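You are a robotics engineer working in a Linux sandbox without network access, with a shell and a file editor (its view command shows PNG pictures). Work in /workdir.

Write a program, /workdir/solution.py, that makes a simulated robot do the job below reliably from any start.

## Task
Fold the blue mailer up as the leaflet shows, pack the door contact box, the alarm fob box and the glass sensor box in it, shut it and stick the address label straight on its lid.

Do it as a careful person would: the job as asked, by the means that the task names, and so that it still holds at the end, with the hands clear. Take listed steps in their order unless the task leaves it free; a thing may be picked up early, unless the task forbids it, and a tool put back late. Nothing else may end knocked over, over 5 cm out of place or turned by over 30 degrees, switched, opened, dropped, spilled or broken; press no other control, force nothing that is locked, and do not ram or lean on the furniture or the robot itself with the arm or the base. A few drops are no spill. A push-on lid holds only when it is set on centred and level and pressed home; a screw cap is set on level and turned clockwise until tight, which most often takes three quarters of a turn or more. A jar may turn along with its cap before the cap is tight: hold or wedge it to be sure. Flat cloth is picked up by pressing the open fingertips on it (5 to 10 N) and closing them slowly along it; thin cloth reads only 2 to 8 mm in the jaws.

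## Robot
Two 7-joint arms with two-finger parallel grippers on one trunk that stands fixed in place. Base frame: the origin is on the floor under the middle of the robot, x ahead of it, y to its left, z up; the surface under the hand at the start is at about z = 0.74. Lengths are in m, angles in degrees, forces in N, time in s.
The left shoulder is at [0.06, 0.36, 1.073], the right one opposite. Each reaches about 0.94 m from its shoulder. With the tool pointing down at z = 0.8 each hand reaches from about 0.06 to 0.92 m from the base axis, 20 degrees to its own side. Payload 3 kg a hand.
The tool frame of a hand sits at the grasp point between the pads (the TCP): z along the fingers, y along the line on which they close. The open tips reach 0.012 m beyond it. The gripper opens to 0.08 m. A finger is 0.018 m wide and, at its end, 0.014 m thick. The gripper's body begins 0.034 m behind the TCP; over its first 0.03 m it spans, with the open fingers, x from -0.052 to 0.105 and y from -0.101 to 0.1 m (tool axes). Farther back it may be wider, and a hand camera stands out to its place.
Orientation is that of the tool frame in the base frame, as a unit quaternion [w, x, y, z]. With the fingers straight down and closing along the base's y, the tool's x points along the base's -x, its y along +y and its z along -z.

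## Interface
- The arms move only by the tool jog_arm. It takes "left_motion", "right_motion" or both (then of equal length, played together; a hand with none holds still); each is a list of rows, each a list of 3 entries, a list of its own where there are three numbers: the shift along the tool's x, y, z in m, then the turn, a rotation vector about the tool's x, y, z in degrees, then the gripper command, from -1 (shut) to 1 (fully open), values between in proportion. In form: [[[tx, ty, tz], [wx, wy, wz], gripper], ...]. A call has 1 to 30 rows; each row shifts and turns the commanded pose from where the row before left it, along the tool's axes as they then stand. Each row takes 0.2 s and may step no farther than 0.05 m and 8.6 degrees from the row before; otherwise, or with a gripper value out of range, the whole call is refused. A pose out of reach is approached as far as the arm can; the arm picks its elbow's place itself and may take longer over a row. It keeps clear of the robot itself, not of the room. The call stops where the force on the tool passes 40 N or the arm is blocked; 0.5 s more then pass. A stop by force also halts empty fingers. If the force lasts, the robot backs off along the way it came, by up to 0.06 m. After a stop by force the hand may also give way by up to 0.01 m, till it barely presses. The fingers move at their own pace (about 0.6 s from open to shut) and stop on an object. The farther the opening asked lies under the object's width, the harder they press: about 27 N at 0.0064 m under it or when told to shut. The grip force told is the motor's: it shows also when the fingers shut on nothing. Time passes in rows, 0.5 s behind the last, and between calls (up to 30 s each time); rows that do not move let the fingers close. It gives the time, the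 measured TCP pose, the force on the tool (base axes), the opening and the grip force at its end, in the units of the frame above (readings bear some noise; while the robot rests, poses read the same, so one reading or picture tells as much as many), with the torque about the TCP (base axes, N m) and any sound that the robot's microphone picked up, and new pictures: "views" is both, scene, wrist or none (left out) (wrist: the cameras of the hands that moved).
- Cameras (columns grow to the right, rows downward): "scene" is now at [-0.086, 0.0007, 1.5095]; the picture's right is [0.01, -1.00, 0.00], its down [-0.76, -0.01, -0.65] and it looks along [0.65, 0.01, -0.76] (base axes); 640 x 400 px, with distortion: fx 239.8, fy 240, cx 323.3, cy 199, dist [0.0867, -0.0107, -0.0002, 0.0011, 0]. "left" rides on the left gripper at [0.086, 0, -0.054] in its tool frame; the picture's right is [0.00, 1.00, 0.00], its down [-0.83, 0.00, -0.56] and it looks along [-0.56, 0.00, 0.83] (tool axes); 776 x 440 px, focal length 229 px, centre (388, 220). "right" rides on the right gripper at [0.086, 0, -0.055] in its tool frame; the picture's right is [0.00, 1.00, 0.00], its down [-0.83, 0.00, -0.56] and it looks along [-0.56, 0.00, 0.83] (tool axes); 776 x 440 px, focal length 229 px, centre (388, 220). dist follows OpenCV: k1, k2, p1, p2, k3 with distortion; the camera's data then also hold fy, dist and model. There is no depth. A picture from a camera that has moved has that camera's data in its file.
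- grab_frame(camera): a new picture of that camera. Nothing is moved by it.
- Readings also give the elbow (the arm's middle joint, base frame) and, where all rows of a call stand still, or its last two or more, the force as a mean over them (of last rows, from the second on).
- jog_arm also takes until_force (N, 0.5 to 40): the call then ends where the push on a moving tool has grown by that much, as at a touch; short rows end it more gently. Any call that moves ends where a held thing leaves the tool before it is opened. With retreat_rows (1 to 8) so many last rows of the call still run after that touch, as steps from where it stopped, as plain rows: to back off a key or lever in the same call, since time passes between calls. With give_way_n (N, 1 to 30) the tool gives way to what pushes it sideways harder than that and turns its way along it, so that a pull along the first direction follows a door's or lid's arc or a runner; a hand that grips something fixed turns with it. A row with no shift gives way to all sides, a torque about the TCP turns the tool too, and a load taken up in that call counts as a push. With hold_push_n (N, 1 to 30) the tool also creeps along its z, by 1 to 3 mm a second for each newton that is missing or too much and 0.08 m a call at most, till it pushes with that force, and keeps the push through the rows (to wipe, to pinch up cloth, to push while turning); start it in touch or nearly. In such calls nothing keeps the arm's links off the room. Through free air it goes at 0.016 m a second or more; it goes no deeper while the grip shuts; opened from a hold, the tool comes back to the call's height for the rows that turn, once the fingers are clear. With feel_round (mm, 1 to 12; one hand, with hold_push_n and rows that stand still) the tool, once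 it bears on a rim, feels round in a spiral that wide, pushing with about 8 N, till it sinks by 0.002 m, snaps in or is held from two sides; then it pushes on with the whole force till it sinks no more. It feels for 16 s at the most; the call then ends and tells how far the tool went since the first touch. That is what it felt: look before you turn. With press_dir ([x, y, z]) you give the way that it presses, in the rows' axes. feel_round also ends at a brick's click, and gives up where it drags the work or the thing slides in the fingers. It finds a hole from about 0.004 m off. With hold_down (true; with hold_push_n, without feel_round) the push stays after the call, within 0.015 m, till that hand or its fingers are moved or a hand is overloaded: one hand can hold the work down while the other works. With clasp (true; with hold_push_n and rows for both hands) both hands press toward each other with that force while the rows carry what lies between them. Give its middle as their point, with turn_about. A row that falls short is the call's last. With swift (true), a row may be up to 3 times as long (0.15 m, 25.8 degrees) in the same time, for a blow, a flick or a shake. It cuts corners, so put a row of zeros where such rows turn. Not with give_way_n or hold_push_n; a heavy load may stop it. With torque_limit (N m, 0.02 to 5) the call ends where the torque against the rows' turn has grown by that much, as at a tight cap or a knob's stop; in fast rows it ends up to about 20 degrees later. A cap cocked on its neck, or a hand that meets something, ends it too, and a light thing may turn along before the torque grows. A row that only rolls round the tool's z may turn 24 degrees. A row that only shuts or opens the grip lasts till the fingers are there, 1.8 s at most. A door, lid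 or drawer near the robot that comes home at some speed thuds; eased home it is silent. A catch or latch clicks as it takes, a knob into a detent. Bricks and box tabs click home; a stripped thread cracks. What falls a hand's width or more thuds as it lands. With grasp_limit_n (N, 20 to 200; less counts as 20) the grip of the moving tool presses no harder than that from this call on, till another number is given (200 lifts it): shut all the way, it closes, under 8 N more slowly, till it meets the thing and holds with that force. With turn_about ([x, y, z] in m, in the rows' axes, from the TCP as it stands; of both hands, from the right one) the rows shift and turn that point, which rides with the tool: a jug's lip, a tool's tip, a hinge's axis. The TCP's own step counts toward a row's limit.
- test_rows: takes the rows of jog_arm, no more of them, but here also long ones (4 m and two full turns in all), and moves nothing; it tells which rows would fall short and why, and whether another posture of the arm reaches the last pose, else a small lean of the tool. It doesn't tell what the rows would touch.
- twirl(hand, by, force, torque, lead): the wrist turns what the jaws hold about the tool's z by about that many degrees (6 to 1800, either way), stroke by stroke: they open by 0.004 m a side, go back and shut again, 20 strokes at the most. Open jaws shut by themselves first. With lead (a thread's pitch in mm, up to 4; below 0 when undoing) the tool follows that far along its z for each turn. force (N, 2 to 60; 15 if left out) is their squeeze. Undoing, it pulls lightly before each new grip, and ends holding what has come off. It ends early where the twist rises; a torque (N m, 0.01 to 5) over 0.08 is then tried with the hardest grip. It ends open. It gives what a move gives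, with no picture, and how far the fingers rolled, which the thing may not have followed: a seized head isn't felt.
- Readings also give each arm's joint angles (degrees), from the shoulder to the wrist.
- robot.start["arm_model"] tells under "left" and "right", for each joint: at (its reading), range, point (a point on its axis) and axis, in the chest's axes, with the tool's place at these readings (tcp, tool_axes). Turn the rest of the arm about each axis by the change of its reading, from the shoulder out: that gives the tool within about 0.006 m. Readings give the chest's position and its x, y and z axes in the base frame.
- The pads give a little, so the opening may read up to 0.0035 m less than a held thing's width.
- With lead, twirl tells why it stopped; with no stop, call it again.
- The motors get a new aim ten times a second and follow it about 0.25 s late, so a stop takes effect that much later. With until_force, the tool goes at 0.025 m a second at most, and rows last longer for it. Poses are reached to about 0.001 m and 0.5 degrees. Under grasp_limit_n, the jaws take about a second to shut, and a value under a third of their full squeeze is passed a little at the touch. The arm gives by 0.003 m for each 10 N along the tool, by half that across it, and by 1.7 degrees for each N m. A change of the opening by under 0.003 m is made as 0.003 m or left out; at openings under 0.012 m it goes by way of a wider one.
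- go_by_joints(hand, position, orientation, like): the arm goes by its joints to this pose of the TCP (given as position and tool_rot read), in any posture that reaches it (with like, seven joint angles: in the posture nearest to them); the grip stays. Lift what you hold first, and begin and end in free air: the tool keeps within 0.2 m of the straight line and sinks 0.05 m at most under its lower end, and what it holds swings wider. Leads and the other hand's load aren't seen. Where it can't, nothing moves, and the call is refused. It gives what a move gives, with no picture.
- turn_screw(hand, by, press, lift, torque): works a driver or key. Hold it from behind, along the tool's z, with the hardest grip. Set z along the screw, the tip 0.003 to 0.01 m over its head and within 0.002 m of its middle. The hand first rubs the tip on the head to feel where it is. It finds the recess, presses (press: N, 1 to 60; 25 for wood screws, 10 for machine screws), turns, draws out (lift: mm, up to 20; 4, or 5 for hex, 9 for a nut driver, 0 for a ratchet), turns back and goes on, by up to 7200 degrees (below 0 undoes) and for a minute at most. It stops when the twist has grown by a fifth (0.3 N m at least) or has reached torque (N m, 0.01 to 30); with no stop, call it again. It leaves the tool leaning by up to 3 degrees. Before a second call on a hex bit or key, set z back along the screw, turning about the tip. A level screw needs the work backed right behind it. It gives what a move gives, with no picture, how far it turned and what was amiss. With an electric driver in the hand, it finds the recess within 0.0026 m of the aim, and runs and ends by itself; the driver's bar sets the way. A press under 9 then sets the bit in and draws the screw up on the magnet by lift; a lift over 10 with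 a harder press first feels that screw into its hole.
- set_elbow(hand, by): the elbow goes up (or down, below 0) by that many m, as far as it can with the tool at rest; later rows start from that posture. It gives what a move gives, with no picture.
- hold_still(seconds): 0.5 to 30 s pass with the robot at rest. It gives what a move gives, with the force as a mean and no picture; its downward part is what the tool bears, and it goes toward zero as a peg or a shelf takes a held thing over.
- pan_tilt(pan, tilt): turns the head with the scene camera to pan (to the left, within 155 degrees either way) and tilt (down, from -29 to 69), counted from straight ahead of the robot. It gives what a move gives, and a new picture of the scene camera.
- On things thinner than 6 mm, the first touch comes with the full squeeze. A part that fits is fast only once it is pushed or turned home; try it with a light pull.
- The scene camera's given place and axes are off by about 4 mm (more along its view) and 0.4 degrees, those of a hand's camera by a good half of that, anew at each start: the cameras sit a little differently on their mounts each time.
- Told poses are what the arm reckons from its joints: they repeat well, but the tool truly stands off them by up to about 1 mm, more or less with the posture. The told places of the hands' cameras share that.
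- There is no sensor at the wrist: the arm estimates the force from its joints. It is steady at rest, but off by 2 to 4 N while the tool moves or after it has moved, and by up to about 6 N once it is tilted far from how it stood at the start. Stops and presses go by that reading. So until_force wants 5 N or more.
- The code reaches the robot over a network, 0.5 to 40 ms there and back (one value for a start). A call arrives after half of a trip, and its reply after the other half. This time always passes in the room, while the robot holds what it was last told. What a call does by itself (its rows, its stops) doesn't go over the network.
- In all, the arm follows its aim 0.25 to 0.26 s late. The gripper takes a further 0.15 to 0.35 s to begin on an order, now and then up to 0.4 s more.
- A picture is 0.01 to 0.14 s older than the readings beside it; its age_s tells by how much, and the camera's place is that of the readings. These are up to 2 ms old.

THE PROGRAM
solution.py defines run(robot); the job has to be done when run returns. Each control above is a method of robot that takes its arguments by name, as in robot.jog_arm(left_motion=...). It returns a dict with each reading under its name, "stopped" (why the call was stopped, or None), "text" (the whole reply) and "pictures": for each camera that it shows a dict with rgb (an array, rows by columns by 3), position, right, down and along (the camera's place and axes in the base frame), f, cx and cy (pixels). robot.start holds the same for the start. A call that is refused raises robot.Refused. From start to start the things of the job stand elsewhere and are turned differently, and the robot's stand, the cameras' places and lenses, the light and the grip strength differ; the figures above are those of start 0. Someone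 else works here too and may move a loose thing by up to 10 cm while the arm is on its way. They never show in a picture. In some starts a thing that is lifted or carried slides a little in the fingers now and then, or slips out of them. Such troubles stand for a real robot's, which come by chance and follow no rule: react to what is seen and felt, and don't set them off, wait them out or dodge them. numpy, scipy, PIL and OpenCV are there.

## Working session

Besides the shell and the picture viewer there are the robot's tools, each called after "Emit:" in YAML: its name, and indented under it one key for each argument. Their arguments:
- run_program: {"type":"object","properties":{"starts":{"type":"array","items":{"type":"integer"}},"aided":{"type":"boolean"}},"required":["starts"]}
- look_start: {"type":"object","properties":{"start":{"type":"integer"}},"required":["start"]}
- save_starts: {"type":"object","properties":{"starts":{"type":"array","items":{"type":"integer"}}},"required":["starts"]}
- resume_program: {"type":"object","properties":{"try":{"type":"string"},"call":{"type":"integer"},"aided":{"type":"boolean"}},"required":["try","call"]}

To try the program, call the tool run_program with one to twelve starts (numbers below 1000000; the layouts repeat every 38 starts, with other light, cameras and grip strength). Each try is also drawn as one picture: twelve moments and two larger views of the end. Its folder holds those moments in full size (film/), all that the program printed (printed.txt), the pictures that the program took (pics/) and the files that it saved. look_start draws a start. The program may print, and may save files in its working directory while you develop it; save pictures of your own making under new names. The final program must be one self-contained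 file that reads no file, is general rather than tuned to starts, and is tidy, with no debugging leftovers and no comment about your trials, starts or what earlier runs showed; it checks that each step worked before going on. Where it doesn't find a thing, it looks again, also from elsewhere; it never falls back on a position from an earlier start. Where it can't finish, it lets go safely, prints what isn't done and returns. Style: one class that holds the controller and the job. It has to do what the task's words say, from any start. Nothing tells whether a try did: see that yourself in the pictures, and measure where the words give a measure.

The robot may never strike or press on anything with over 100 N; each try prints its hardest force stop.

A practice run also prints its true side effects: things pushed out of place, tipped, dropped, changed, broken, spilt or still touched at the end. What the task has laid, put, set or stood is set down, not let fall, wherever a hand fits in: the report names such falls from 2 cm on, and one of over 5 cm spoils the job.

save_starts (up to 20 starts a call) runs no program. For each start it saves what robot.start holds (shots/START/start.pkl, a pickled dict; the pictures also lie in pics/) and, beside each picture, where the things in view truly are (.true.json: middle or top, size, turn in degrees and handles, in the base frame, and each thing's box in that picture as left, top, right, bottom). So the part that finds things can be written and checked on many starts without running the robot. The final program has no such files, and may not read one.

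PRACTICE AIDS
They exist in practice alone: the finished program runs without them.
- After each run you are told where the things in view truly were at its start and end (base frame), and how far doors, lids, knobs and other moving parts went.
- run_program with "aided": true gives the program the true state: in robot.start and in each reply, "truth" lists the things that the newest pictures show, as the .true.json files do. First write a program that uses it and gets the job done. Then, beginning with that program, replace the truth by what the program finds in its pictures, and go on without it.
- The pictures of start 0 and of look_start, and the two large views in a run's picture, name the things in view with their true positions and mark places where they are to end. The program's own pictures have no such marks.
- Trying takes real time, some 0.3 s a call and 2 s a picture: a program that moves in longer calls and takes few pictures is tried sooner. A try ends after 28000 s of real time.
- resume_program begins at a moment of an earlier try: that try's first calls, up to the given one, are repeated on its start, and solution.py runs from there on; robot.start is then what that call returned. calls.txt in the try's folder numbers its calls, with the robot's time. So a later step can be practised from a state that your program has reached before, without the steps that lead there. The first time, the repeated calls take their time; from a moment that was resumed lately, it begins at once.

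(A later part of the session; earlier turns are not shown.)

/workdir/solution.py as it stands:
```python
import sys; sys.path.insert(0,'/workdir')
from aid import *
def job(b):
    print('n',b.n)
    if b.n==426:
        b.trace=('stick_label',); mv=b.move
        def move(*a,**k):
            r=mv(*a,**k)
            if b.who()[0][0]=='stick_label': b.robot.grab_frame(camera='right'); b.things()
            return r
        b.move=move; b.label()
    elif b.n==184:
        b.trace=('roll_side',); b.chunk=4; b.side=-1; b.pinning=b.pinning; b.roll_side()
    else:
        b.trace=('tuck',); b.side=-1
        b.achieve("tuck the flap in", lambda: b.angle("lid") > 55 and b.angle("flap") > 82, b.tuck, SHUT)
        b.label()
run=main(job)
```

```bash
cd /workdir; wc -l sol.py; sed -n 1,420p sol.py
```

```text
1279 sol.py
"""Folds a roll-end mailer, packs three boxes into it, shuts it and labels it.

Lengths are in mm, angles in degrees. Moves are written in the frame of the thing that is worked on:
the origin on the table under its middle, X to the right, Y away from the robot, Z up. The steps on
the mailer can be mirrored: the "near" hand is the one on the +X side, the "far" hand the other one.
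A pose is (x, y, yaw) in the base frame; at a yaw of SQUARE a thing faces the robot.
"""
import contextlib
import itertools
import re

import cv2
import numpy as np
from scipy.spatial.transform import Rotation

HANDS = ("left", "right")
TABLE = 740.0
SQUARE = -90.0
SHOULDERS = {"left": (60, 360, 1073), "right": (60, -360, 1073)}
POSTURE = [20, -10, 0, 135, 15, 50, -85]
POSTURE_FLIPPED = [-80, 30, 70, 150, -130, 40, 20]
TRIES = 4
TCP, TIP = (0, 0, 0), (0, 0, 12)

# name: (width, length, height, tint, X in the mailer), in the order of packing
GOODS = {"door contact box": (36, 85, 18, "white", 49),
         "alarm fob box": (44, 70, 17, "black", -45),
         "glass sensor box": (42, 75, 18, "brown", 4)}
TRAY, TRAY_FLOOR = (150, 250, 12), 4
PICKING = (64, 366), (240, 205)  # what the hand's body and its camera sweep around the tray's middle
LABEL, LABEL_HEIGHT = (60, 90), 75
FEEDER, FEEDER_Y = (120, 118), 38
LID_HEIGHT = 71.5
SHUT = {"lid": 90, "flap": 90}

# Creases that the cameras do not see from their usual places, and the shift of the hands that shows them.
VIEWPOINTS = {"lid": (0, 0, -140), "back ear+": (0, -70, -50), "front ear+": (0, 70, -50)}

# A room is the table that card and hands sweep, as (X from, X to, Y from, Y to), with the depth needed behind
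# the mailer's middle, the least x that the arms can work at, the place that suits them best and how far off it will do.
LID_ROOM = [(-285, 252, -70, 105), (-240, 205, 105, 265)], 330, 0, (470, -10), (45, 110)
LEFT_ROOM = [(-285, 252, -125, 105)], 170, 450, (470, -10), (45, 110)
RIGHT_ROOM = [(-100, 370, -125, 75), (-100, 275, 75, 280)], 220, 440, (465, 80), (30, 60)
BOX_ROOM = [(-95, 150, -65, 150), (-148, 148, 58, 105)], 170, 440, (465, 80), (50, 110)


# ---------------------------------------------------------------------- geometry

def vec(*values):
    return np.array(values, float)


def turn(axis, angle):
    return cv2.Rodrigues(vec(*axis) * np.radians(angle))[0]


def rx(angle):
    return turn((1, 0, 0), angle)


def ry(angle):
    return turn((0, 1, 0), angle)


def rz(angle):
    return turn((0, 0, 1), angle)


def cos(angle):
    return np.cos(np.radians(angle))


def sin(angle):
    return np.sin(np.radians(angle))


def sweep(start, end, step):
    """The values after start up to end, at most step apart."""
    return np.linspace(start, end, int(np.ceil(abs(end - start) / step)) + 1)[1:]


def placed(pose, points):
    """Points of a thing's frame in the base frame."""
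    return np.asarray(points, float) @ rz(pose[2]).T + (pose[0], pose[1], TABLE)


def local(pose, points):
    return (np.asarray(points, float) - (pose[0], pose[1], TABLE)) @ rz(pose[2])


def rectangle(width, length, z=0.0, y=0.0):
    return vec((1, -1, 0), (1, 1, 0), (-1, 1, 0), (-1, -1, 0)) * (width / 2, length / 2, 0) + (0, y, z)


def cuboid(width, length, bottom, top):
    low, high = rectangle(width, length, bottom), rectangle(width, length, top)
    return [high] + [vec(low[i - 1], low[i], high[i], high[i - 1]) for i in range(4)]


def border(width, length):
    corners = rectangle(width, length)
    return np.linspace(corners, np.roll(corners, 1, 0), 30).reshape(-1, 3)


def distance_to(points, pose, area):
    """How far the nearest point lies outside an area (X from, X to, Y from, Y to) of a frame; below 0 inside it."""
    points = local(pose, points)[..., :2]
    beyond = np.maximum(area[::2] - points, points - area[1::2])
    return (np.linalg.norm(np.maximum(beyond, 0), axis=-1) + np.minimum(beyond.max(-1), 0)).min(-1)


# Fingers down. ACROSS closes along X with the camera in front; ALONG closes along Y with the camera
# at +X, ALONG_FAR with the camera at -X.
ACROSS = vec((0, -1, 0), (-1, 0, 0), (0, 0, -1))
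ALONG, ALONG_FAR = rz(90) @ ACROSS, rz(-90) @ ACROSS


def in_tray(name):
    width, length, height, *_ = GOODS[name]
    return cuboid(width, length, TRAY_FLOOR, TRAY_FLOOR + height)


def mirrored(outline):
    return [(-x, y) for x, y in outline[::-1]]


def blank_panels():
    """name: (parent, point on the crease, axis of the crease, outline), all on the flat blank."""
    def whole(half):
        return half + mirrored(half)

    panels = {
        "base": (None, None, None, whole([(93.2, -59), (93.2, 59)])),
        "front": ("base", (0, -59), (-1, 0), whole([(4, -119), (9, -123), (11, -129), (90, -129), (90, -59)])),
        "back": ("base", (0, 59), (1, 0), whole([(90, 59), (90, 130)])),
        "lid": ("back", (0, 130), (1, 0), whole([(82.5, 130), (82.5, 244.6)])),
        "flap": ("lid", (0, 244.6), (1, 0), whole([(77.5, 244.6), (77.5, 292), (75, 301), (68, 308), (58, 310.5)])),
    }
    ear = [(90, 62), (141, 62.5), (145, 66), (145, 112), (120, 126), (90, 128)]
    wing = [(82, 134), (95, 136), (108, 142), (120, 151), (132, 164), (144.5, 182), (144.5, 217), (82, 239)]
    for side, sign in (("+", 1), ("-", -1)):
        for name, parent, x, outline in (
                ("outer", "base", 93.2, [(93.2, -60), (164.3, -60), (164.3, 60), (93.2, 60)]),
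                ("top", "outer" + side, 164.3, [(164.3, -56), (171.1, -56), (171.1, 56), (164.3, 56)]),
                ("inner", "top" + side, 171.1, [(171.1, -56), (241, -53), (241, 53), (171.1, 56)]),
                ("front ear", "front", 89.9, [(x, -y) for x, y in ear[::-1]]),
                ("back ear", "back", 89.9, ear),
                ("wing", "lid", 82, wing)):
            panels[name + side] = (parent, (sign * x, 0), (0, -sign), outline if sign > 0 else mirrored(outline))
    return panels


PANELS = blank_panels()
CREASES = list(PANELS)[1:]


def folded(angles, name):
    """Rotation and shift that carry a point of a panel from the flat blank to the folded mailer."""
    parent, point, axis, _ = PANELS[name]
    if parent is None:
        return np.eye(3), np.zeros(3)
    rot, shift = folded(angles, parent)
    hinge, pivot = turn((*axis, 0), angles.get(name, 0)), vec(*point, 1.5)
    return rot @ hinge, rot @ (pivot - hinge @ pivot) + shift


def on_panel(angles, name, x, y, z=0):
    """Where a point of the flat blank goes; z = 0 is the outside of the card, z = 3 its inside."""
    rot, shift = folded(angles, name)
    return rot @ vec(x, y, z) + shift


def mailer_faces(angles):
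    faces = []
    for name, (_, _, _, outline) in PANELS.items():
        rot, shift = folded(angles, name)
        outside = vec(*outline) @ rot.T[:2] + shift
        faces += [outside + 3 * rot[:, 2], outside[::-1]]
    return faces


# ---------------------------------------------------------------------- pictures
# A shape is a list of faces, each counter-clockwise as seen from outside. A view is a dict with the
# camera's data, the picture (1 is the grey of the table) and the mask of what the robot hides in it.

def ramp(value, low, high):
    return np.clip((value - low) / (high - low), 0, 1)


def tinted(view, tint):
    """How much each pixel looks like a tint, from 0 to 1; print on it is filled in."""
    if tint not in view:
        r, g, b = np.moveaxis(view["colour"], 2, 0)
        warmth = (g - b) / (g + 0.1)
        if tint == "blue":
            like = ramp((b - r) / (b + r + 0.1), 0.08, 0.3)
        elif tint == "yellow":
            like = ramp(warmth, 0.45, 0.6)
        elif tint == "white":
            like = ramp(np.minimum(r, b), 0.6, 1.0) * ramp(warmth, 0.5, 0.3)
        elif tint == "black":
            like = ramp(view["colour"].max(2), 0.65, 0.4) * ramp(b - r, 0.14, 0.07)
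        else:
            like = ramp(warmth, 0.08, 0.18) * ramp(warmth, 0.55, 0.38) * ramp(r, 0.4, 0.55)
            like = cv2.morphologyEx(like, cv2.MORPH_OPEN, np.ones((3, 3)))
        size = 1 if tint == "blue" else 7
        view[tint] = cv2.morphologyEx(like, cv2.MORPH_CLOSE, np.ones((size, size))).astype(np.float32)
    return view[tint]


def project(view, points):
    seen = (points - view["position"]) @ view["axes"].T
    return seen[..., :2] / np.maximum(seen[..., 2:], 15) * view["f"] + view["centre"]


def corrected(view, error):
    """The view with its camera shifted and turned by its mount's error."""
    return {**view, "position": view["position"] + error[:3] @ view["axes"], "axes": turn(error[3:], 1) @ view["axes"]}


def sample(image, pixels, outside=0):
    return cv2.remap(image, pixels.astype(np.float32), None, cv2.INTER_LINEAR, borderValue=outside)


def cover(view, polygons):
    mask = np.zeros_like(view["hidden"])
    for polygon in polygons:
        cv2.fillPoly(mask, [np.int32(np.round(polygon * 8))], 1, shift=3)
    return mask


def silhouette(view, faces):
    """Points on the outline of a shape in a view, as weights of its corners, and the outward normals there."""
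    polygons = [project(view, face) for face in faces]
    corners = np.concatenate(polygons)
    unit, weights, normals, first = np.eye(len(corners)), [], [], 0
    for polygon in polygons:
        if cv2.contourArea(polygon.astype(np.float32), True) < 0:
            for i, (dx, dy) in enumerate(np.roll(polygon, -1, 0) - polygon):
                count = min(int(np.hypot(dx, dy) / 5), 40)
                shares = (np.arange(count)[:, None] + 0.5) / max(count, 1)
                weights.append((1 - shares) * unit[first + i] + shares * unit[first + (i + 1) % len(polygon)])
                normals += [vec(-dy, dx) / np.hypot(dx, dy)] * count
        first += len(polygon)
    if not normals:
        return unit[:0], np.zeros((0, 2))
    weights, normals = np.concatenate(weights), np.array(normals)
    across = project(view, weights @ np.concatenate(faces))[:, None] + normals[:, None] * vec(-3, 2, 5)[:, None]
    inside, *outside = sample(cover(view, polygons), across).T
    keep = (inside > 0.5) & (sum(outside) < 0.1) & (sample(view["hidden"], across, 1).max(1) < 0.1)
    return weights[keep], normals[keep]


def edges(image, pixels, normals, reach):
    """Where the tint ends along each normal, and whether it clearly does."""
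    steps = np.arange(-reach - 3, reach + 4.0)
    profile = sample(image, pixels[:, None] + normals[:, None] * steps[:, None])
    drop = np.stack([profile[:, i:i + 3].mean(1) - profile[:, i + 4:i + 7].mean(1) for i in range(2 * reach + 1)], 1)
    best = np.argmax(drop - 0.2 * np.abs(steps[3:-3]) / reach, 1)
    window = np.take_along_axis(profile, best[:, None] + np.arange(7), 1)
    fall = np.maximum(-np.diff(window), 0) + 1e-6
    offset = steps[3 + best] + fall @ np.arange(-2.5, 3) / fall.sum(1)
    return pixels + normals * offset[:, None], drop[np.arange(len(best)), best] > 0.45


def fit(views, tint, shape, guess, spread, camera=lambda view, values: view):
    """Fits the outline of shape(values) to the pictures. Gives the values and the share of the outline found."""
    values, weight = vec(*guess), 1 / np.square(vec(*spread, 0.5))
    for reach in (12, 8, 6, 4, 3, 3):
        faces, matches, tried = shape(values), [], 0
        for view in views:
            weights, normals = silhouette(camera(view, values), faces)
            tried += len(normals)
            if len(normals):
                pixels = project(camera(view, values), weights @ np.concatenate(faces))
                targets, clear = edges(tinted(view, tint), pixels, normals, reach)
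                matches.append((view, weights[clear], normals[clear], targets[clear]))
        if tried < 15:
            return values, 0.0

        def misses(trial):
            corners = np.concatenate(shape(trial))
            return np.concatenate([np.sum((project(camera(view, trial), weights @ corners) - targets) * normals, 1)
                                   for view, weights, normals, targets in matches])

        miss = misses(values)
        slopes = [(misses(values + change) - miss) / 0.05 for change in 0.05 * np.eye(len(values))]
        slopes = np.stack(slopes + [np.ones_like(miss)], 1)  # the last one is the blur that widens every outline
        step = np.zeros(len(weight))
        for _ in range(6):
            trusted = slopes.T * 0.5 / (1 + np.square((miss + slopes @ step) / (reach / 4)))
            step = np.linalg.solve(trusted @ slopes + np.diag(weight), weight * vec(*(guess - values), 0) - trusted @ miss)
        values += step[:-1]
    return values, np.sum(np.abs(miss + slopes @ step) < 1.5) / tried


def search(views, tint, faces, guess, reach, turns, cell):
    """The pose within reach and turns of a guess at which the tint lies inside a shape's outline and not outside it."""
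    count, yaws = int(reach / cell), np.arange(-turns, turns + 1, 5.0)
    score = np.zeros((len(yaws), 2 * count + 1, 2 * count + 1), np.float32)
    for view in views:
        wide = {**view, "f": view["f"] * 0.7, "hidden": np.zeros_like(view["hidden"])}
        shape = [placed(guess, face) for face in faces]
        weights, normals = silhouette(wide, shape)
        points = weights @ np.concatenate(shape)
        low = np.flatnonzero(points[:, 2] < TABLE + 110)
        if len(low) == 0:
            continue
        low = low[::len(low) // 120 + 1]
        points, normals = points[low], normals[low]
        slope = np.stack([project(wide, points + axis) - project(wide, points) for axis in np.eye(3)[:2]], 1)
        outward = np.einsum("nij,nj->ni", slope, normals)
        outward *= 2 * cell / np.linalg.norm(outward, axis=1, keepdims=True)
        middles, heights = points[:, :2] - guess[:2], np.round(points[:, 2] / cell) * cell
        border = int(np.linalg.norm(middles, axis=1).max() / cell) + 4
        line = np.arange(-count - border, count + border + 1) * cell
        x, y = np.meshgrid(guess[0] + line, guess[1] + line, indexing="ij")
        evidence = (2 * tinted(view, tint) - 1) * (1 - view["hidden"])
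        layers = {z: sample(evidence, project(view, np.stack([x, y, np.full_like(x, z)], -1))) for z in set(heights)}
        for total, yaw in zip(score, yaws):
            for sign in (1, -1):
                cells = np.round((middles - sign * outward) @ rz(yaw)[:2, :2].T / cell).astype(int) + border
                for (i, j), z in zip(cells, heights):
                    total += sign * layers[z][i:i + 2 * count + 1, j:j + 2 * count + 1]
    k, i, j = np.unravel_index(np.argmax(score), score.shape)
    return guess + vec((i - count) * cell, (j - count) * cell, yaws[k])


def locate(views, tint, faces, guess, reach, turns, cell):
    """The pose of a rigid thing, or None if the pictures do not show it."""
    rough = search(views, tint, faces, guess, reach, turns, cell)
    pose, found = fit(views, tint, lambda values: [placed(values, face) for face in faces], rough, (20, 20, 10))
    return pose if found > 0.55 else None


def overlap(views, faces):
    """How many more blue pixels than others a shape covers."""
    return sum(np.vdot(cover(view, [project(view, face) for face in faces]),
                       (2 * tinted(view, "blue") - 1) * (1 - view["hidden"])) for view in views)


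def table_edge(views, pose):
    """How near to the robot the table reaches in front of a pose: beyond it there is neither grey nor blue."""
    x, y = np.meshgrid(np.arange(pose[0], 200, -4), pose[1] + np.arange(-250, 251, 10), indexing="ij")
    seen = table = 0
    for view in views:
        pixels = project(view, np.stack([x, y, np.full_like(x, TABLE)], -1))
        r, _, b = np.moveaxis(sample(view["colour"], pixels), 2, 0)
        visible = sample(view["hidden"], pixels, 1) < 0.5
        seen, table = seen + visible.sum(1), table + (visible & (b > 0.5) & (r < 1.15 * b)).sum(1)
    return x[np.argmax(np.append(table[:-1] <= 0.5 * seen[:-1], True)), 0]


def hand_parts(gap):
    """The corners of the fingers and the body of a hand, then of its camera and wrist, in the tool frame."""
    finger = [(-1, 13), (15, 13), (28, -36), (-1, -36)]
    blocks = [((-56, 30), (-103, 103), (-100, -33)), ((30, 120), (-25, 25), (-100, -45)), ((-55, 55), (-55, 55), (-300, -100))]
    return ([vec(*[(x, sign * (gap / 2 + y), z) for x in (-11, 11) for y, z in finger]) for sign in (1, -1)]
            + [vec(*itertools.product(*block)) for block in blocks])


class Trouble(Exception):
    """A step did not work."""


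class Packer:
    def __init__(self, robot):
        self.robot = robot
        self.now = dict(robot.start)
        self.aim = {hand: self.pose(hand) for hand in HANDS}
        self.gap = {hand: self.now[hand + "_width"] * 1000 for hand in HANDS}
        self.mount_error = {hand: np.zeros(6) for hand in HANDS}
        self.colour_cast = {}
        self.clicks = 0
        self.side = 1
        self.frame = self.mailer = vec(500, 0, SQUARE)
        self.angles, self.locked = {}, {}
        self.pinning, self.way_out = None, []
        self.holding, self.taken_at = None, None
        self.tray = self.feeder = self.free_span = None
        self.views = []

    # ------------------------------------------------------------------ controller

    def call(self, control, **arguments):
        try:
            reply = getattr(self.robot, control)(**arguments)
        except self.robot.Refused as refusal:
            self.aim = {hand: self.pose(hand) for hand in HANDS}
            raise Trouble(str(refusal)) from refusal
        self.now.update(reply)
        self.clicks += sum(line.count("click") for line in reply["text"].splitlines() if line.startswith("heard"))
        return reply

    def pose(self, hand):
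        w, x, y, z = self.now[hand + "_tool_rot"]
        return vec(*self.now[hand + "_position"]) * 1000, Rotation.from_quat([x, y, z, w]).as_matrix()

    @property
    def near(self):
        return "right" if self.side > 0 else "left"

    @property
    def far(self):
        return "left" if self.side > 0 else "right"

    @property
    def free_hands(self):
        return [hand for hand in HANDS if hand not in (self.holding, self.pinning and self.pinning[0])]

    @property
    def axes(self):
        return rz(self.frame[2]) * (self.side, 1, 1)

    def at(self, point, rot, gap=None, part=TIP):
        """The waypoint that puts a part of the hand (tool frame) on a point."""
        rot = self.axes @ rot
        return placed(self.frame, vec(*point) * (self.side, 1, 1)) - rot @ vec(*part), rot * (1, self.side, 1), gap

    def on(self, angles, panel, point, rot, gap, part=TIP):
```

```bash
cd /workdir; cp sol.py solution.py; cp sol.py sol_076.py; sed -n 420,850p sol.py
```

```text
    def on(self, angles, panel, point, rot, gap, part=TIP):
        """Like at, with the point and the orientation given for the flat blank and carried along with a panel."""
        return self.at(on_panel(angles, panel, *point), folded(angles, panel)[0] @ rot, gap, part)

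    def by(self, hand, *shift, gap=None):
        return self.aim[hand][0] + self.axes @ vec(*shift), self.aim[hand][1], gap

    def where(self, hand, part=TIP):
        position, rot = self.pose(hand)
        return local(self.frame, position + rot @ (vec(*part) * (1, self.side, 1))) * (self.side, 1, 1)

    def force(self, hand):
        return self.axes.T @ vec(*self.now[hand + "_contact_force"])

    def width(self, hand):
        return self.now[hand + "_width"] * 1000

    def path(self, ways, step):
        """Row-sized steps through the waypoints of one or both hands, slowing down before each waypoint."""
        last = {hand: (*self.aim[hand], self.gap[hand]) for hand in ways}
        steps, heading = {hand: [] for hand in ways}, []
        for index in range(max(map(len, ways.values()))):
            legs, fast, slow = {}, 1.0, 1.0
            for hand, way in ways.items():
                (p0, r0, g0), (p1, r1, g1) = last[hand], way[min(index, len(way) - 1)]
                twist = Rotation.from_matrix(r0.T @ r1).as_rotvec(degrees=True)
                last[hand] = (p1, r1, g0 if g1 is None else g1)
                legs[hand] = (p0, r0, g0, twist)
                length, angle = np.linalg.norm(p1 - p0), np.linalg.norm(twist)
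                fast, slow = max(fast, length / step, angle / 8), max(slow, length / 5, angle / 4)
            rest = [0.0]
            while rest[-1] < 1 - 1e-6:
                rest.append(rest[-1] + min(1 / fast, max(1 / slow, 0.7 * rest[-1])))
            heading += [index] * (len(rest) - 1)
            for hand, (p0, r0, g0, twist) in legs.items():
                p1, _, g1 = last[hand]
                for share in 1 - vec(*rest[-2::-1]) / rest[-1]:
                    steps[hand].append((p0 + (p1 - p0) * share, r0 @ turn(twist, share), g0 + (g1 - g0) * share))
        return steps, heading

    def rows(self, hand, steps):
        """The rows of jog_arm for these steps; the hand's aim becomes the last of them."""
        rows = []
        for position, rot, gap in steps:
            p0, r0 = self.aim[hand]
            rows.append([(r0.T @ (position - p0) / 1000).tolist(),
                         Rotation.from_matrix(r0.T @ rot).as_rotvec(degrees=True).tolist(),
                         float(np.clip(gap / 40 - 1, -1, 1))])
            self.aim[hand], self.gap[hand] = (position, rot), gap
        return rows

    def move(self, near=None, far=None, step=40.0, **options):
        """Moves through waypoints (position, rotation, gap). True if until_force ended the move."""
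        ways = {hand: way if isinstance(way, list) else [way]
                for hand, way in ((self.near, near), (self.far, far)) if way is not None}
        steps, heading = self.path(ways, step)
        for first in range(0, len(heading), 30):
            motions = {hand + "_motion": self.rows(hand, steps[hand][first:first + 30]) for hand in ways}
            reply = self.call("jog_arm", **motions, **options)
            stopped = reply["stopped"] or ""
            if stopped or "out of reach" in reply["text"]:
                self.aim.update({hand: self.pose(hand) for hand in ways})
                if "as much as was asked" in stopped:
                    return True
                if "left the tool" not in stopped:
                    raise Trouble(stopped or "a pose is out of reach")
                index = heading[first + int(re.search(r"row (\d+)", stopped)[1]) - 1]
                rest = [ways[hand][min(index, len(ways[hand]) - 1):] if hand in ways else None
                        for hand in (self.near, self.far)]
                return self.move(*rest, step, **options)
        return False

    def go(self, hand, way, **options):
        return self.move(**{"near" if hand == self.near else "far": way}, **options)

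    def feel(self, hand, way):
        """Goes slowly along a way that should be free."""
        if self.go(hand, way, step=5, until_force=10):
            raise Trouble("a finger has met something")

    def push(self, hand, newton, direction, shifts, **options):
        """Keeps a push along a direction while the hand makes these shifts."""
        position, rot = self.aim[hand]
        steps = [(position + self.axes @ shift, rot, self.gap[hand]) for shift in np.cumsum(shifts, axis=0)]
        direction = rot.T @ self.axes @ vec(*direction)
        reply = self.call("jog_arm", **{hand + "_motion": self.rows(hand, steps)}, hold_push_n=newton,
                          press_dir=(direction / np.linalg.norm(direction)).tolist(), **options)
        self.aim[hand] = self.pose(hand)
        if reply["stopped"]:
            raise Trouble(reply["stopped"])

    def leave(self, hand, *shift):
        """Backs off into free air, where the measured pose is the commanded one again."""
        self.go(hand, self.by(hand, *shift))
        self.aim[hand] = self.pose(hand)

    def withdraw(self, hand, length):
        position, rot = self.aim[hand]
        self.go(hand, (position - length * rot[:, 2], rot, None))

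    def grip(self, hand, gap, **options):
        self.go(hand, [self.by(hand, 0, 0, 0, gap=gap)] * 3, **options)

    def wait(self, seconds):
        self.call("hold_still", seconds=seconds)

    def swing_arm(self, hand, waypoint, posture):
        """Goes through free air by the joints, to end in the posture nearest to the given one."""
        position, rot = waypoint[:2]
        self.call("go_by_joints", hand=hand, position=(position / 1000).tolist(), like=posture,
                  orientation=np.roll(Rotation.from_matrix(rot).as_quat(), 1).tolist())
        self.aim[hand] = self.pose(hand)

    def stretch(self, hand, waypoint):
        """How far the wrist is from the shoulder at a waypoint."""
        return np.linalg.norm(waypoint[0] - 210 * waypoint[1][:, 2] - SHOULDERS[hand])

    def park(self, *hands):
        """Lifts hands to where each looks at the mailer from its own side, and puts their arms in order."""
        ways = {}
        for hand in hands:
            sign = 1 if hand == "right" else -1
            rot = rz(self.mailer[2]) @ ry(25 * sign) @ rz(90 * sign) @ ACROSS
            position = placed(self.mailer, (155 * sign, 0, 310))
            position[0] = max(position[0], 430)
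            if np.linalg.norm(position - self.aim[hand][0]) > 30:
                rise = max(0, TABLE + 200 - self.aim[hand][0][2])
                ways[hand] = [self.by(hand, 0, 0, rise), (position, rot, 0 if hand == self.holding else 80)]
        if ways:
            with contextlib.suppress(Trouble):
                self.move(ways.get(self.near), ways.get(self.far))
        for hand, (_, goal) in ways.items():
            joints = self.now[hand + "_joint angles"]
            if abs(joints[2]) > 25 or abs(joints[4]) > 75 or np.linalg.norm(self.aim[hand][0] - goal[0]) > 5:
                self.swing_arm(hand, goal, POSTURE)

    def pin(self, name, newton, points, rot, gap, part=TIP):
        """The far hand comes down through the points and keeps pressing on the mailer under the last one."""
        if self.pinning == (self.far, name):
            self.bear(newton)
            return
        self.unpin()
        way, before = [self.at(point, rot, gap, part) for point in points], self.mailer
        self.move(far=way[:-1] + [self.at((*points[-1][:2], max(points[-1][2], 85)), rot, gap, part)])
        self.feel(self.far, way[-1])
        self.pinning, self.way_out = (self.far, name), way[-2::-1]
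        self.move(far=self.by(self.far, 0, 0, -6), step=1.5)
        self.bear(newton)
        if self.where(self.far, part)[2] < points[-1][2] - 18:
            raise Trouble("the finger has slipped off the mailer")
        if self.aim[self.near][0][2] > TABLE + 280 and not self.holding:
            self.look()
        if not self.pinning or np.any(np.abs(self.mailer - before) > (7, 7, 4)):
            raise Trouble("the mailer has moved")

    def bear(self, newton):
        """Sets the force of the pinning hand. A leaning hand gives most along its fingers, so it creeps half that way."""
        fingers = self.axes.T @ self.aim[self.far][1][:, 2]
        self.push(self.far, newton, fingers + (0, 0, -1), np.zeros((6, 3)), hold_down=True)

    def unpin(self):
        if self.pinning:
            (hand, _), self.pinning = self.pinning, None
            self.leave(hand, 0, 0, 28)
            self.go(hand, self.way_out)
            self.park(hand)

    def back_off(self):
        """Lets go of the mailer and takes the hands out of the way; a box or the label stays in the hand."""
        for hand in HANDS:
            if self.pinning is None or hand != self.pinning[0]:
                self.aim[hand] = self.pose(hand)
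                if self.aim[hand][0][2] < TABLE + 280:
                    with contextlib.suppress(Trouble):
                        if hand != self.holding:
                            self.grip(hand, min(self.width(hand) + 12, 80), grasp_limit_n=200)
                        self.withdraw(hand, 70)
                    self.aim[hand] = self.pose(hand)
                self.park(hand)
        self.unpin()

    # ------------------------------------------------------------------ looking

    def view(self, hand):
        picture = self.call("grab_frame", camera=hand)["pictures"][hand]
        rgb = picture["rgb"].astype(np.float32)
        view = corrected({"hand": hand, "hidden": np.zeros(rgb.shape[:2], np.float32),
                          "position": vec(*picture["position"]) * 1000, "f": picture["f"],
                          "axes": vec(picture["right"], picture["down"], picture["along"]),
                          "centre": vec(picture["cx"], picture["cy"]) - 0.5}, self.mount_error[hand])
        parts = []
        for other in HANDS:
            position, rot = self.pose(other)
            parts += [position + part @ rot.T for part in hand_parts(self.width(other))[:3 if other == hand else 5]]
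        parts = [project(view, part) for part in parts if (part.mean(0) - view["position"]) @ view["axes"][2] > 0]
        view["hidden"] = cover(view, [cv2.convexHull(part.astype(np.float32)) for part in parts])
        # Most of what is grey is the table: it shows the brightness and, in a camera's first picture, its colour cast.
        balanced = rgb / self.colour_cast.get(hand, 1)
        grey = (balanced.min(2) > 0.75 * balanced.max(2)) & (rgb.max(2) > 70) & (view["hidden"] == 0)
        table = np.median(rgb[grey] if grey.any() else rgb[:, 0], 0)
        self.colour_cast.setdefault(hand, table)
        view["colour"] = rgb / table
        return view

    def survey(self):
        """Finds the flat blank, the tray and the label feeder. The blank also shows how the cameras sit on the hands."""
        blank, views = mailer_faces({}), []
        for x, y in ((500, 0), (440, 100), (560, -100)):
            self.frame = vec(x, y, SQUARE)
            self.move(self.at((170, 0, 310), ACROSS, 80), self.at((-170, 0, 310), ACROSS, 80))
            views = [self.view(hand) for hand in HANDS]
            pose = locate(views, "blue", blank, self.frame, 260, 70, 6)
            if pose is not None:
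                break
        else:
            raise Trouble("the mailer is not in sight")
        self.mailer = pose
        self.park(*HANDS)
        both = views + [self.view(hand) for hand in HANDS]
        values, found = fit(both, "blue", lambda values: [placed(values, face) for face in blank],
                            [*pose] + [0] * 12, [10, 10, 5] + [2.5, 2.5, 3, 0.25, 0.25, 0.25] * 2,
                            lambda view, values: corrected(view, values[3:].reshape(2, 6)[HANDS.index(view["hand"])]))
        if found < 0.7:
            raise Trouble("the mailer has moved")
        self.mount_error = {hand: self.mount_error[hand] + error for hand, error in zip(HANDS, values[3:].reshape(2, 6))}
        self.frame = self.mailer = values[:3]
        self.free_span = table_edge(both[2:], self.mailer), placed(self.mailer, np.concatenate(blank))[:, 0].max()
        self.tray = self.find("left", "the tray", "yellow", [rectangle(*TRAY)], vec(530, 400, SQUARE), 250, 90, 5, views[:1])
        label = self.find("right", "the label", "white", [rectangle(*LABEL, LABEL_HEIGHT)], vec(530, -360, SQUARE),
                          220, 60, 3, views[1:])
        self.feeder = vec(*placed(label, (0, FEEDER_Y, 0))[:2], label[2])
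        self.park(*HANDS)

    def find(self, hand, name, tint, faces, guess, reach, turns, cell, views=()):
        """The pose of a thing near a guess. If the views do not show it, the hand looks from several places."""
        pose = locate(views, tint, faces, guess, reach, turns, cell) if views else None
        for shift in ((0, 0), (-90, 60), (-90, -60), (60, 0)):
            if pose is None:
                self.go(hand, (placed((*guess[:2], 0), (*shift, 310)), rz(SQUARE) @ ACROSS, 80))
                pose = locate([self.view(hand)], tint, faces, guess, reach, turns, cell)
        if pose is None:
            raise Trouble(name + " is not in sight")
        return pose

    def look(self, expected=None):
        """Finds the mailer and the angles of its creases, of which some are expected to have changed."""
        shift = VIEWPOINTS.get(next(iter(expected or {}), None))
        expected = {self.named(name): angle for name, angle in (expected or {}).items()}

        def shape(pose, angles):
            return [placed(pose, face) for face in mailer_faces({**angles, **self.locked})]

        def refined(pose, angles):
            values, found = fit(views, "blue", lambda values: shape(values[:3], dict(zip(angles, values[3:]))),
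                                [*pose, *angles.values()], [15, 15, 8] + [4] * len(angles))
            pose, angles = values[:3], dict(zip(angles, values[3:]))
            return overlap(views, shape(pose, angles)), pose, angles, found

        def explained(angles, unsure):
            rough = search(views, "blue", mailer_faces({**angles, **self.locked}), self.mailer, reach, reach // 26 * 5, 5)
            _, pose, angles, _ = best = max((refined(pose, angles) for pose in (self.mailer, rough)), key=lambda fit: fit[0])
            scanned = dict(angles)
            for name in unsure:
                scores = {angle: overlap(views, shape(pose, {**scanned, name: angle})) - 4 * abs(angle - scanned[name])
                          for angle in scanned[name] + np.arange(-120, 121, 8) if -70 < angle < 130}
                scanned[name] = max(scores, key=scores.get)
            return best if scanned == angles else refined(pose, scanned)

        for reach, unsure in ((130, expected), (260, [name for name in CREASES if name not in self.locked])):
            self.park(*self.free_hands)
            if shift:
                self.move(*[self.by(hand, *shift) if hand in self.free_hands else None for hand in (self.near, self.far)])
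            views = [self.view(hand) for hand in self.free_hands]
            self.park(*self.free_hands)
            known = {**dict.fromkeys(unsure, 0.0), **self.angles}
            score, pose, angles, found = explained({**known, **expected}, unsure)
            if expected:
                unchanged = explained(known, unsure)
                if unchanged[0] > score + 150:
                    score, pose, angles, found = unchanged
            if found > 0.65:
                self.frame = self.mailer = pose
                self.angles, self.views = angles, views
                return found
            self.unpin()
        raise Trouble("the mailer is not in sight")

    def named(self, name):
        """In the steps, + marks the creases on the near hand's side."""
        return name if self.side > 0 else name.translate(str.maketrans("+-", "-+"))

    def angle(self, name):
        return {**self.angles, **self.locked}.get(self.named(name), 0.0)

    # ------------------------------------------------------------------ folding

    def achieve(self, goal, done, act, expected=None):
        """Acts and looks at the mailer until a goal is reached."""
        for _ in range(TRIES):
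            if done():
                return
            try:
                act()
            except Trouble as trouble:
                print(f"Could not {goal} at this try: {trouble}")
                self.back_off()
            self.look(expected)
        if not done():
            raise Trouble("could not " + goal)

    def crease(self, act, least, expected, room=None):
        """Folds until the first of the expected creases stays at an angle of at least that much."""
        name = next(iter(expected))

        def prepared():
            if room:
                self.make_room(*room)
            act()

        self.achieve("fold the crease " + self.named(name), lambda: self.angle(name) >= least, prepared, expected)

    def make_room(self, areas, depth, nearest, best, leeway, at_tray=(TRAY[:2],)):
        """Sees to it that the mailer faces the robot, well on the table and clear of the other things."""
        others = np.concatenate([placed(self.tray, border(*size)) for size in at_tray] + [placed(self.feeder, border(*FEEDER))])
        first = max(self.free_span[0] + 75, nearest)
        last = max(self.free_span[1] - depth, first)

        def clearance(pose):
            return min(14, *(distance_to(others, pose, area) for area in areas))

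        def merit(pose):
            return clearance(pose) - np.sum(np.square((pose[:2] - best) / leeway))

        goal = max((vec(x, y, SQUARE) for x in np.linspace(first, last, 30) for y in range(-250, 251, 5)), key=merit)

        def in_place():
            return (clearance(self.mailer) > clearance(goal) - 9 and first - 12 < self.mailer[0] < last + 12
                    and np.all(np.abs(self.mailer - goal) < (*leeway, 7)))

        self.achieve("make room", in_place, lambda: self.carry(goal))

    def carry(self, goal):
        """Takes the mailer by its front wall to another place, with the hand that it goes toward."""
        self.unpin()
        side, start = self.side, self.mailer
        self.side = 1 if goal[1] < start[1] else -1
        try:
            wall = on_panel({"front": self.angle("front")}, "front", 40, -59 - 54, 1.5)
            self.move([self.at(wall + above, ALONG, 40, TCP) for above in ((60, -15, 170), (0, 0, 45))])
            self.feel(self.near, self.at(wall, ALONG, 40, TCP))
            self.grip(self.near, 0)
            if not 1 < self.width(self.near) < 6:
                raise Trouble("the front wall is not between the fingers")
            way = []
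            for share in np.linspace(0, 1, 9):
                self.frame = start + (goal - start) * np.minimum(vec(2, 2, 1) * share, 1)
                way.append(self.at(wall + (0, 0, 2), ALONG, 0, TCP))
            self.move(way + [self.at(wall, ALONG, 0, TCP)], step=12)
            self.mailer = goal
            self.grip(self.near, 40)
            self.move([self.at(wall + above, ALONG, 40, TCP) for above in ((0, 0, 60), (60, -15, 170))])
            self.park(*HANDS)
        finally:
            self.side = side

    def fold(self):
        def ease(side):
            self.side = side
            return min(self.stretch(self.near, self.at((55, -95, 42), rx(32) @ ACROSS)) - 400,
                       805 - self.stretch(self.far, self.at((-45, 18, 3), rx(-35) @ ACROSS))) - 40 * tried.count(side)

        def from_easier_side():
            self.side = max((1, -1), key=ease)
            tried.append(self.side)
            self.raise_front()

        tried = []
        self.crease(from_easier_side, 72, {"front": 86, "front ear+": -10, "front ear-": -10})
        self.side = -1
        self.crease(self.raise_back, 65, {"back": 82, "lid": -18, "wing+": -4, "wing-": -4, "back ear+": -15, "back ear-": -15},
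                    LID_ROOM)
        for self.side, room, wall in ((-1, LEFT_ROOM, 72), (1, RIGHT_ROOM, 88)):
            self.crease(lambda: self.fold_ear("back"), 78, {"back ear+": 88, "back": wall}, room)
            self.crease(lambda: self.fold_ear("front"), 78, {"front ear+": 88, "front": wall}, room)
            self.crease(lambda: self.upright("front"), 76, {"front": 84})
            self.crease(lambda: self.upright("back"), 76, {"back": 84})
            finished = {"outer+": 90, "top+": 80, "inner+": 100, "front ear+": 90, "back ear+": 90, "front": 88, "back": 88}
            self.crease(self.roll_side, 82, finished, room)
            self.locked.update({self.named(name): angle for name, angle in finished.items()})
            self.angles = {name: angle for name, angle in self.angles.items() if name not in self.locked}

    def peel(self, edge, inward, rot, radius, start=(20, 0, 130)):
        """Lifts a flat panel by the friction of a finger's back on its edge."""
        hand, edge, inward = self.near, vec(*edge, 0), vec(*inward, 0)
        toe = (0, 14 * np.sign(rot[:, 1] @ inward), 12)
        self.move([self.at(edge - 5 * inward + above, rot, 0, toe) for above in (start, (0, 0, 40), (0, 0, 4))])
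        self.move(self.by(hand, 0, 0, -9), step=0.5, until_force=5)
        if not self.move([self.by(hand, *(length * inward + (0, 0, 0.5))) for length in (1, 14)], step=1, until_force=6):
            raise Trouble("the finger has missed the edge of the card")
        arc = [1.5 * (inward * sin(a) + (0, 0, cos(a))) for a in np.arange(0, 52, np.degrees(1.5 / radius))]
        self.push(hand, 11, inward, [vec(0, 0, 0)] * 5 + arc[:25])
        self.push(hand, 9, inward, arc[25:])

    def raise_front(self):
        x = 55

        def behind(angle):
            reach = np.interp(angle, [50, 135], [56, 48])
            lean = np.interp(angle, [15, 50, 130, 160], [20, 32, 32, 25])
            return self.at(on_panel({"front": angle}, "front", x, -59 - reach), rx(lean) @ ACROSS, 0, (-9, 0, 12))

        self.pin("base", 25, [(-130, 30, 170), (-45, 18, 100), (-45, 18, 14)], rx(-35) @ ACROSS, 0)
        if self.angle("front") < 14:
            self.peel((x, -129), (0, 1), ALONG, 70, (80, 0, 90))
            self.leave(self.near, 0, -35, 0)
        else:
            self.move(self.at((x + 40, -160, 130), ACROSS, 0))
        self.move([self.at((x, -160, 50), rx(20) @ ACROSS), self.at((x, -145, 14), rx(20) @ ACROSS, 0, (-9, 0, 12))]
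                  + [behind(a) for a in sweep(10, 140, 4)])
        self.move([behind(a) for a in sweep(140, 156, 4)], step=2)
        self.wait(3)
        self.move([behind(a) for a in sweep(156, 70, 6)] + [self.at((x + 40, -130, 110), ACROSS)])
        self.unpin()

    def wing_grip(self, back, lid, wing, gap=0):
        """The near hand on its wing, the fingers slanting 20 degrees toward the back wall."""
        return self.on({"back": back, "lid": lid, "wing+": wing}, "wing+", (132, 211, 1.5), rz(20) @ ry(90) @ ACROSS, gap, TCP)

    def swing(self, *stations):
        """Leads the wing through these angles of back wall, lid and wing."""
        self.move([self.wing_grip(*angles) for start, end in zip(stations, stations[1:])
```

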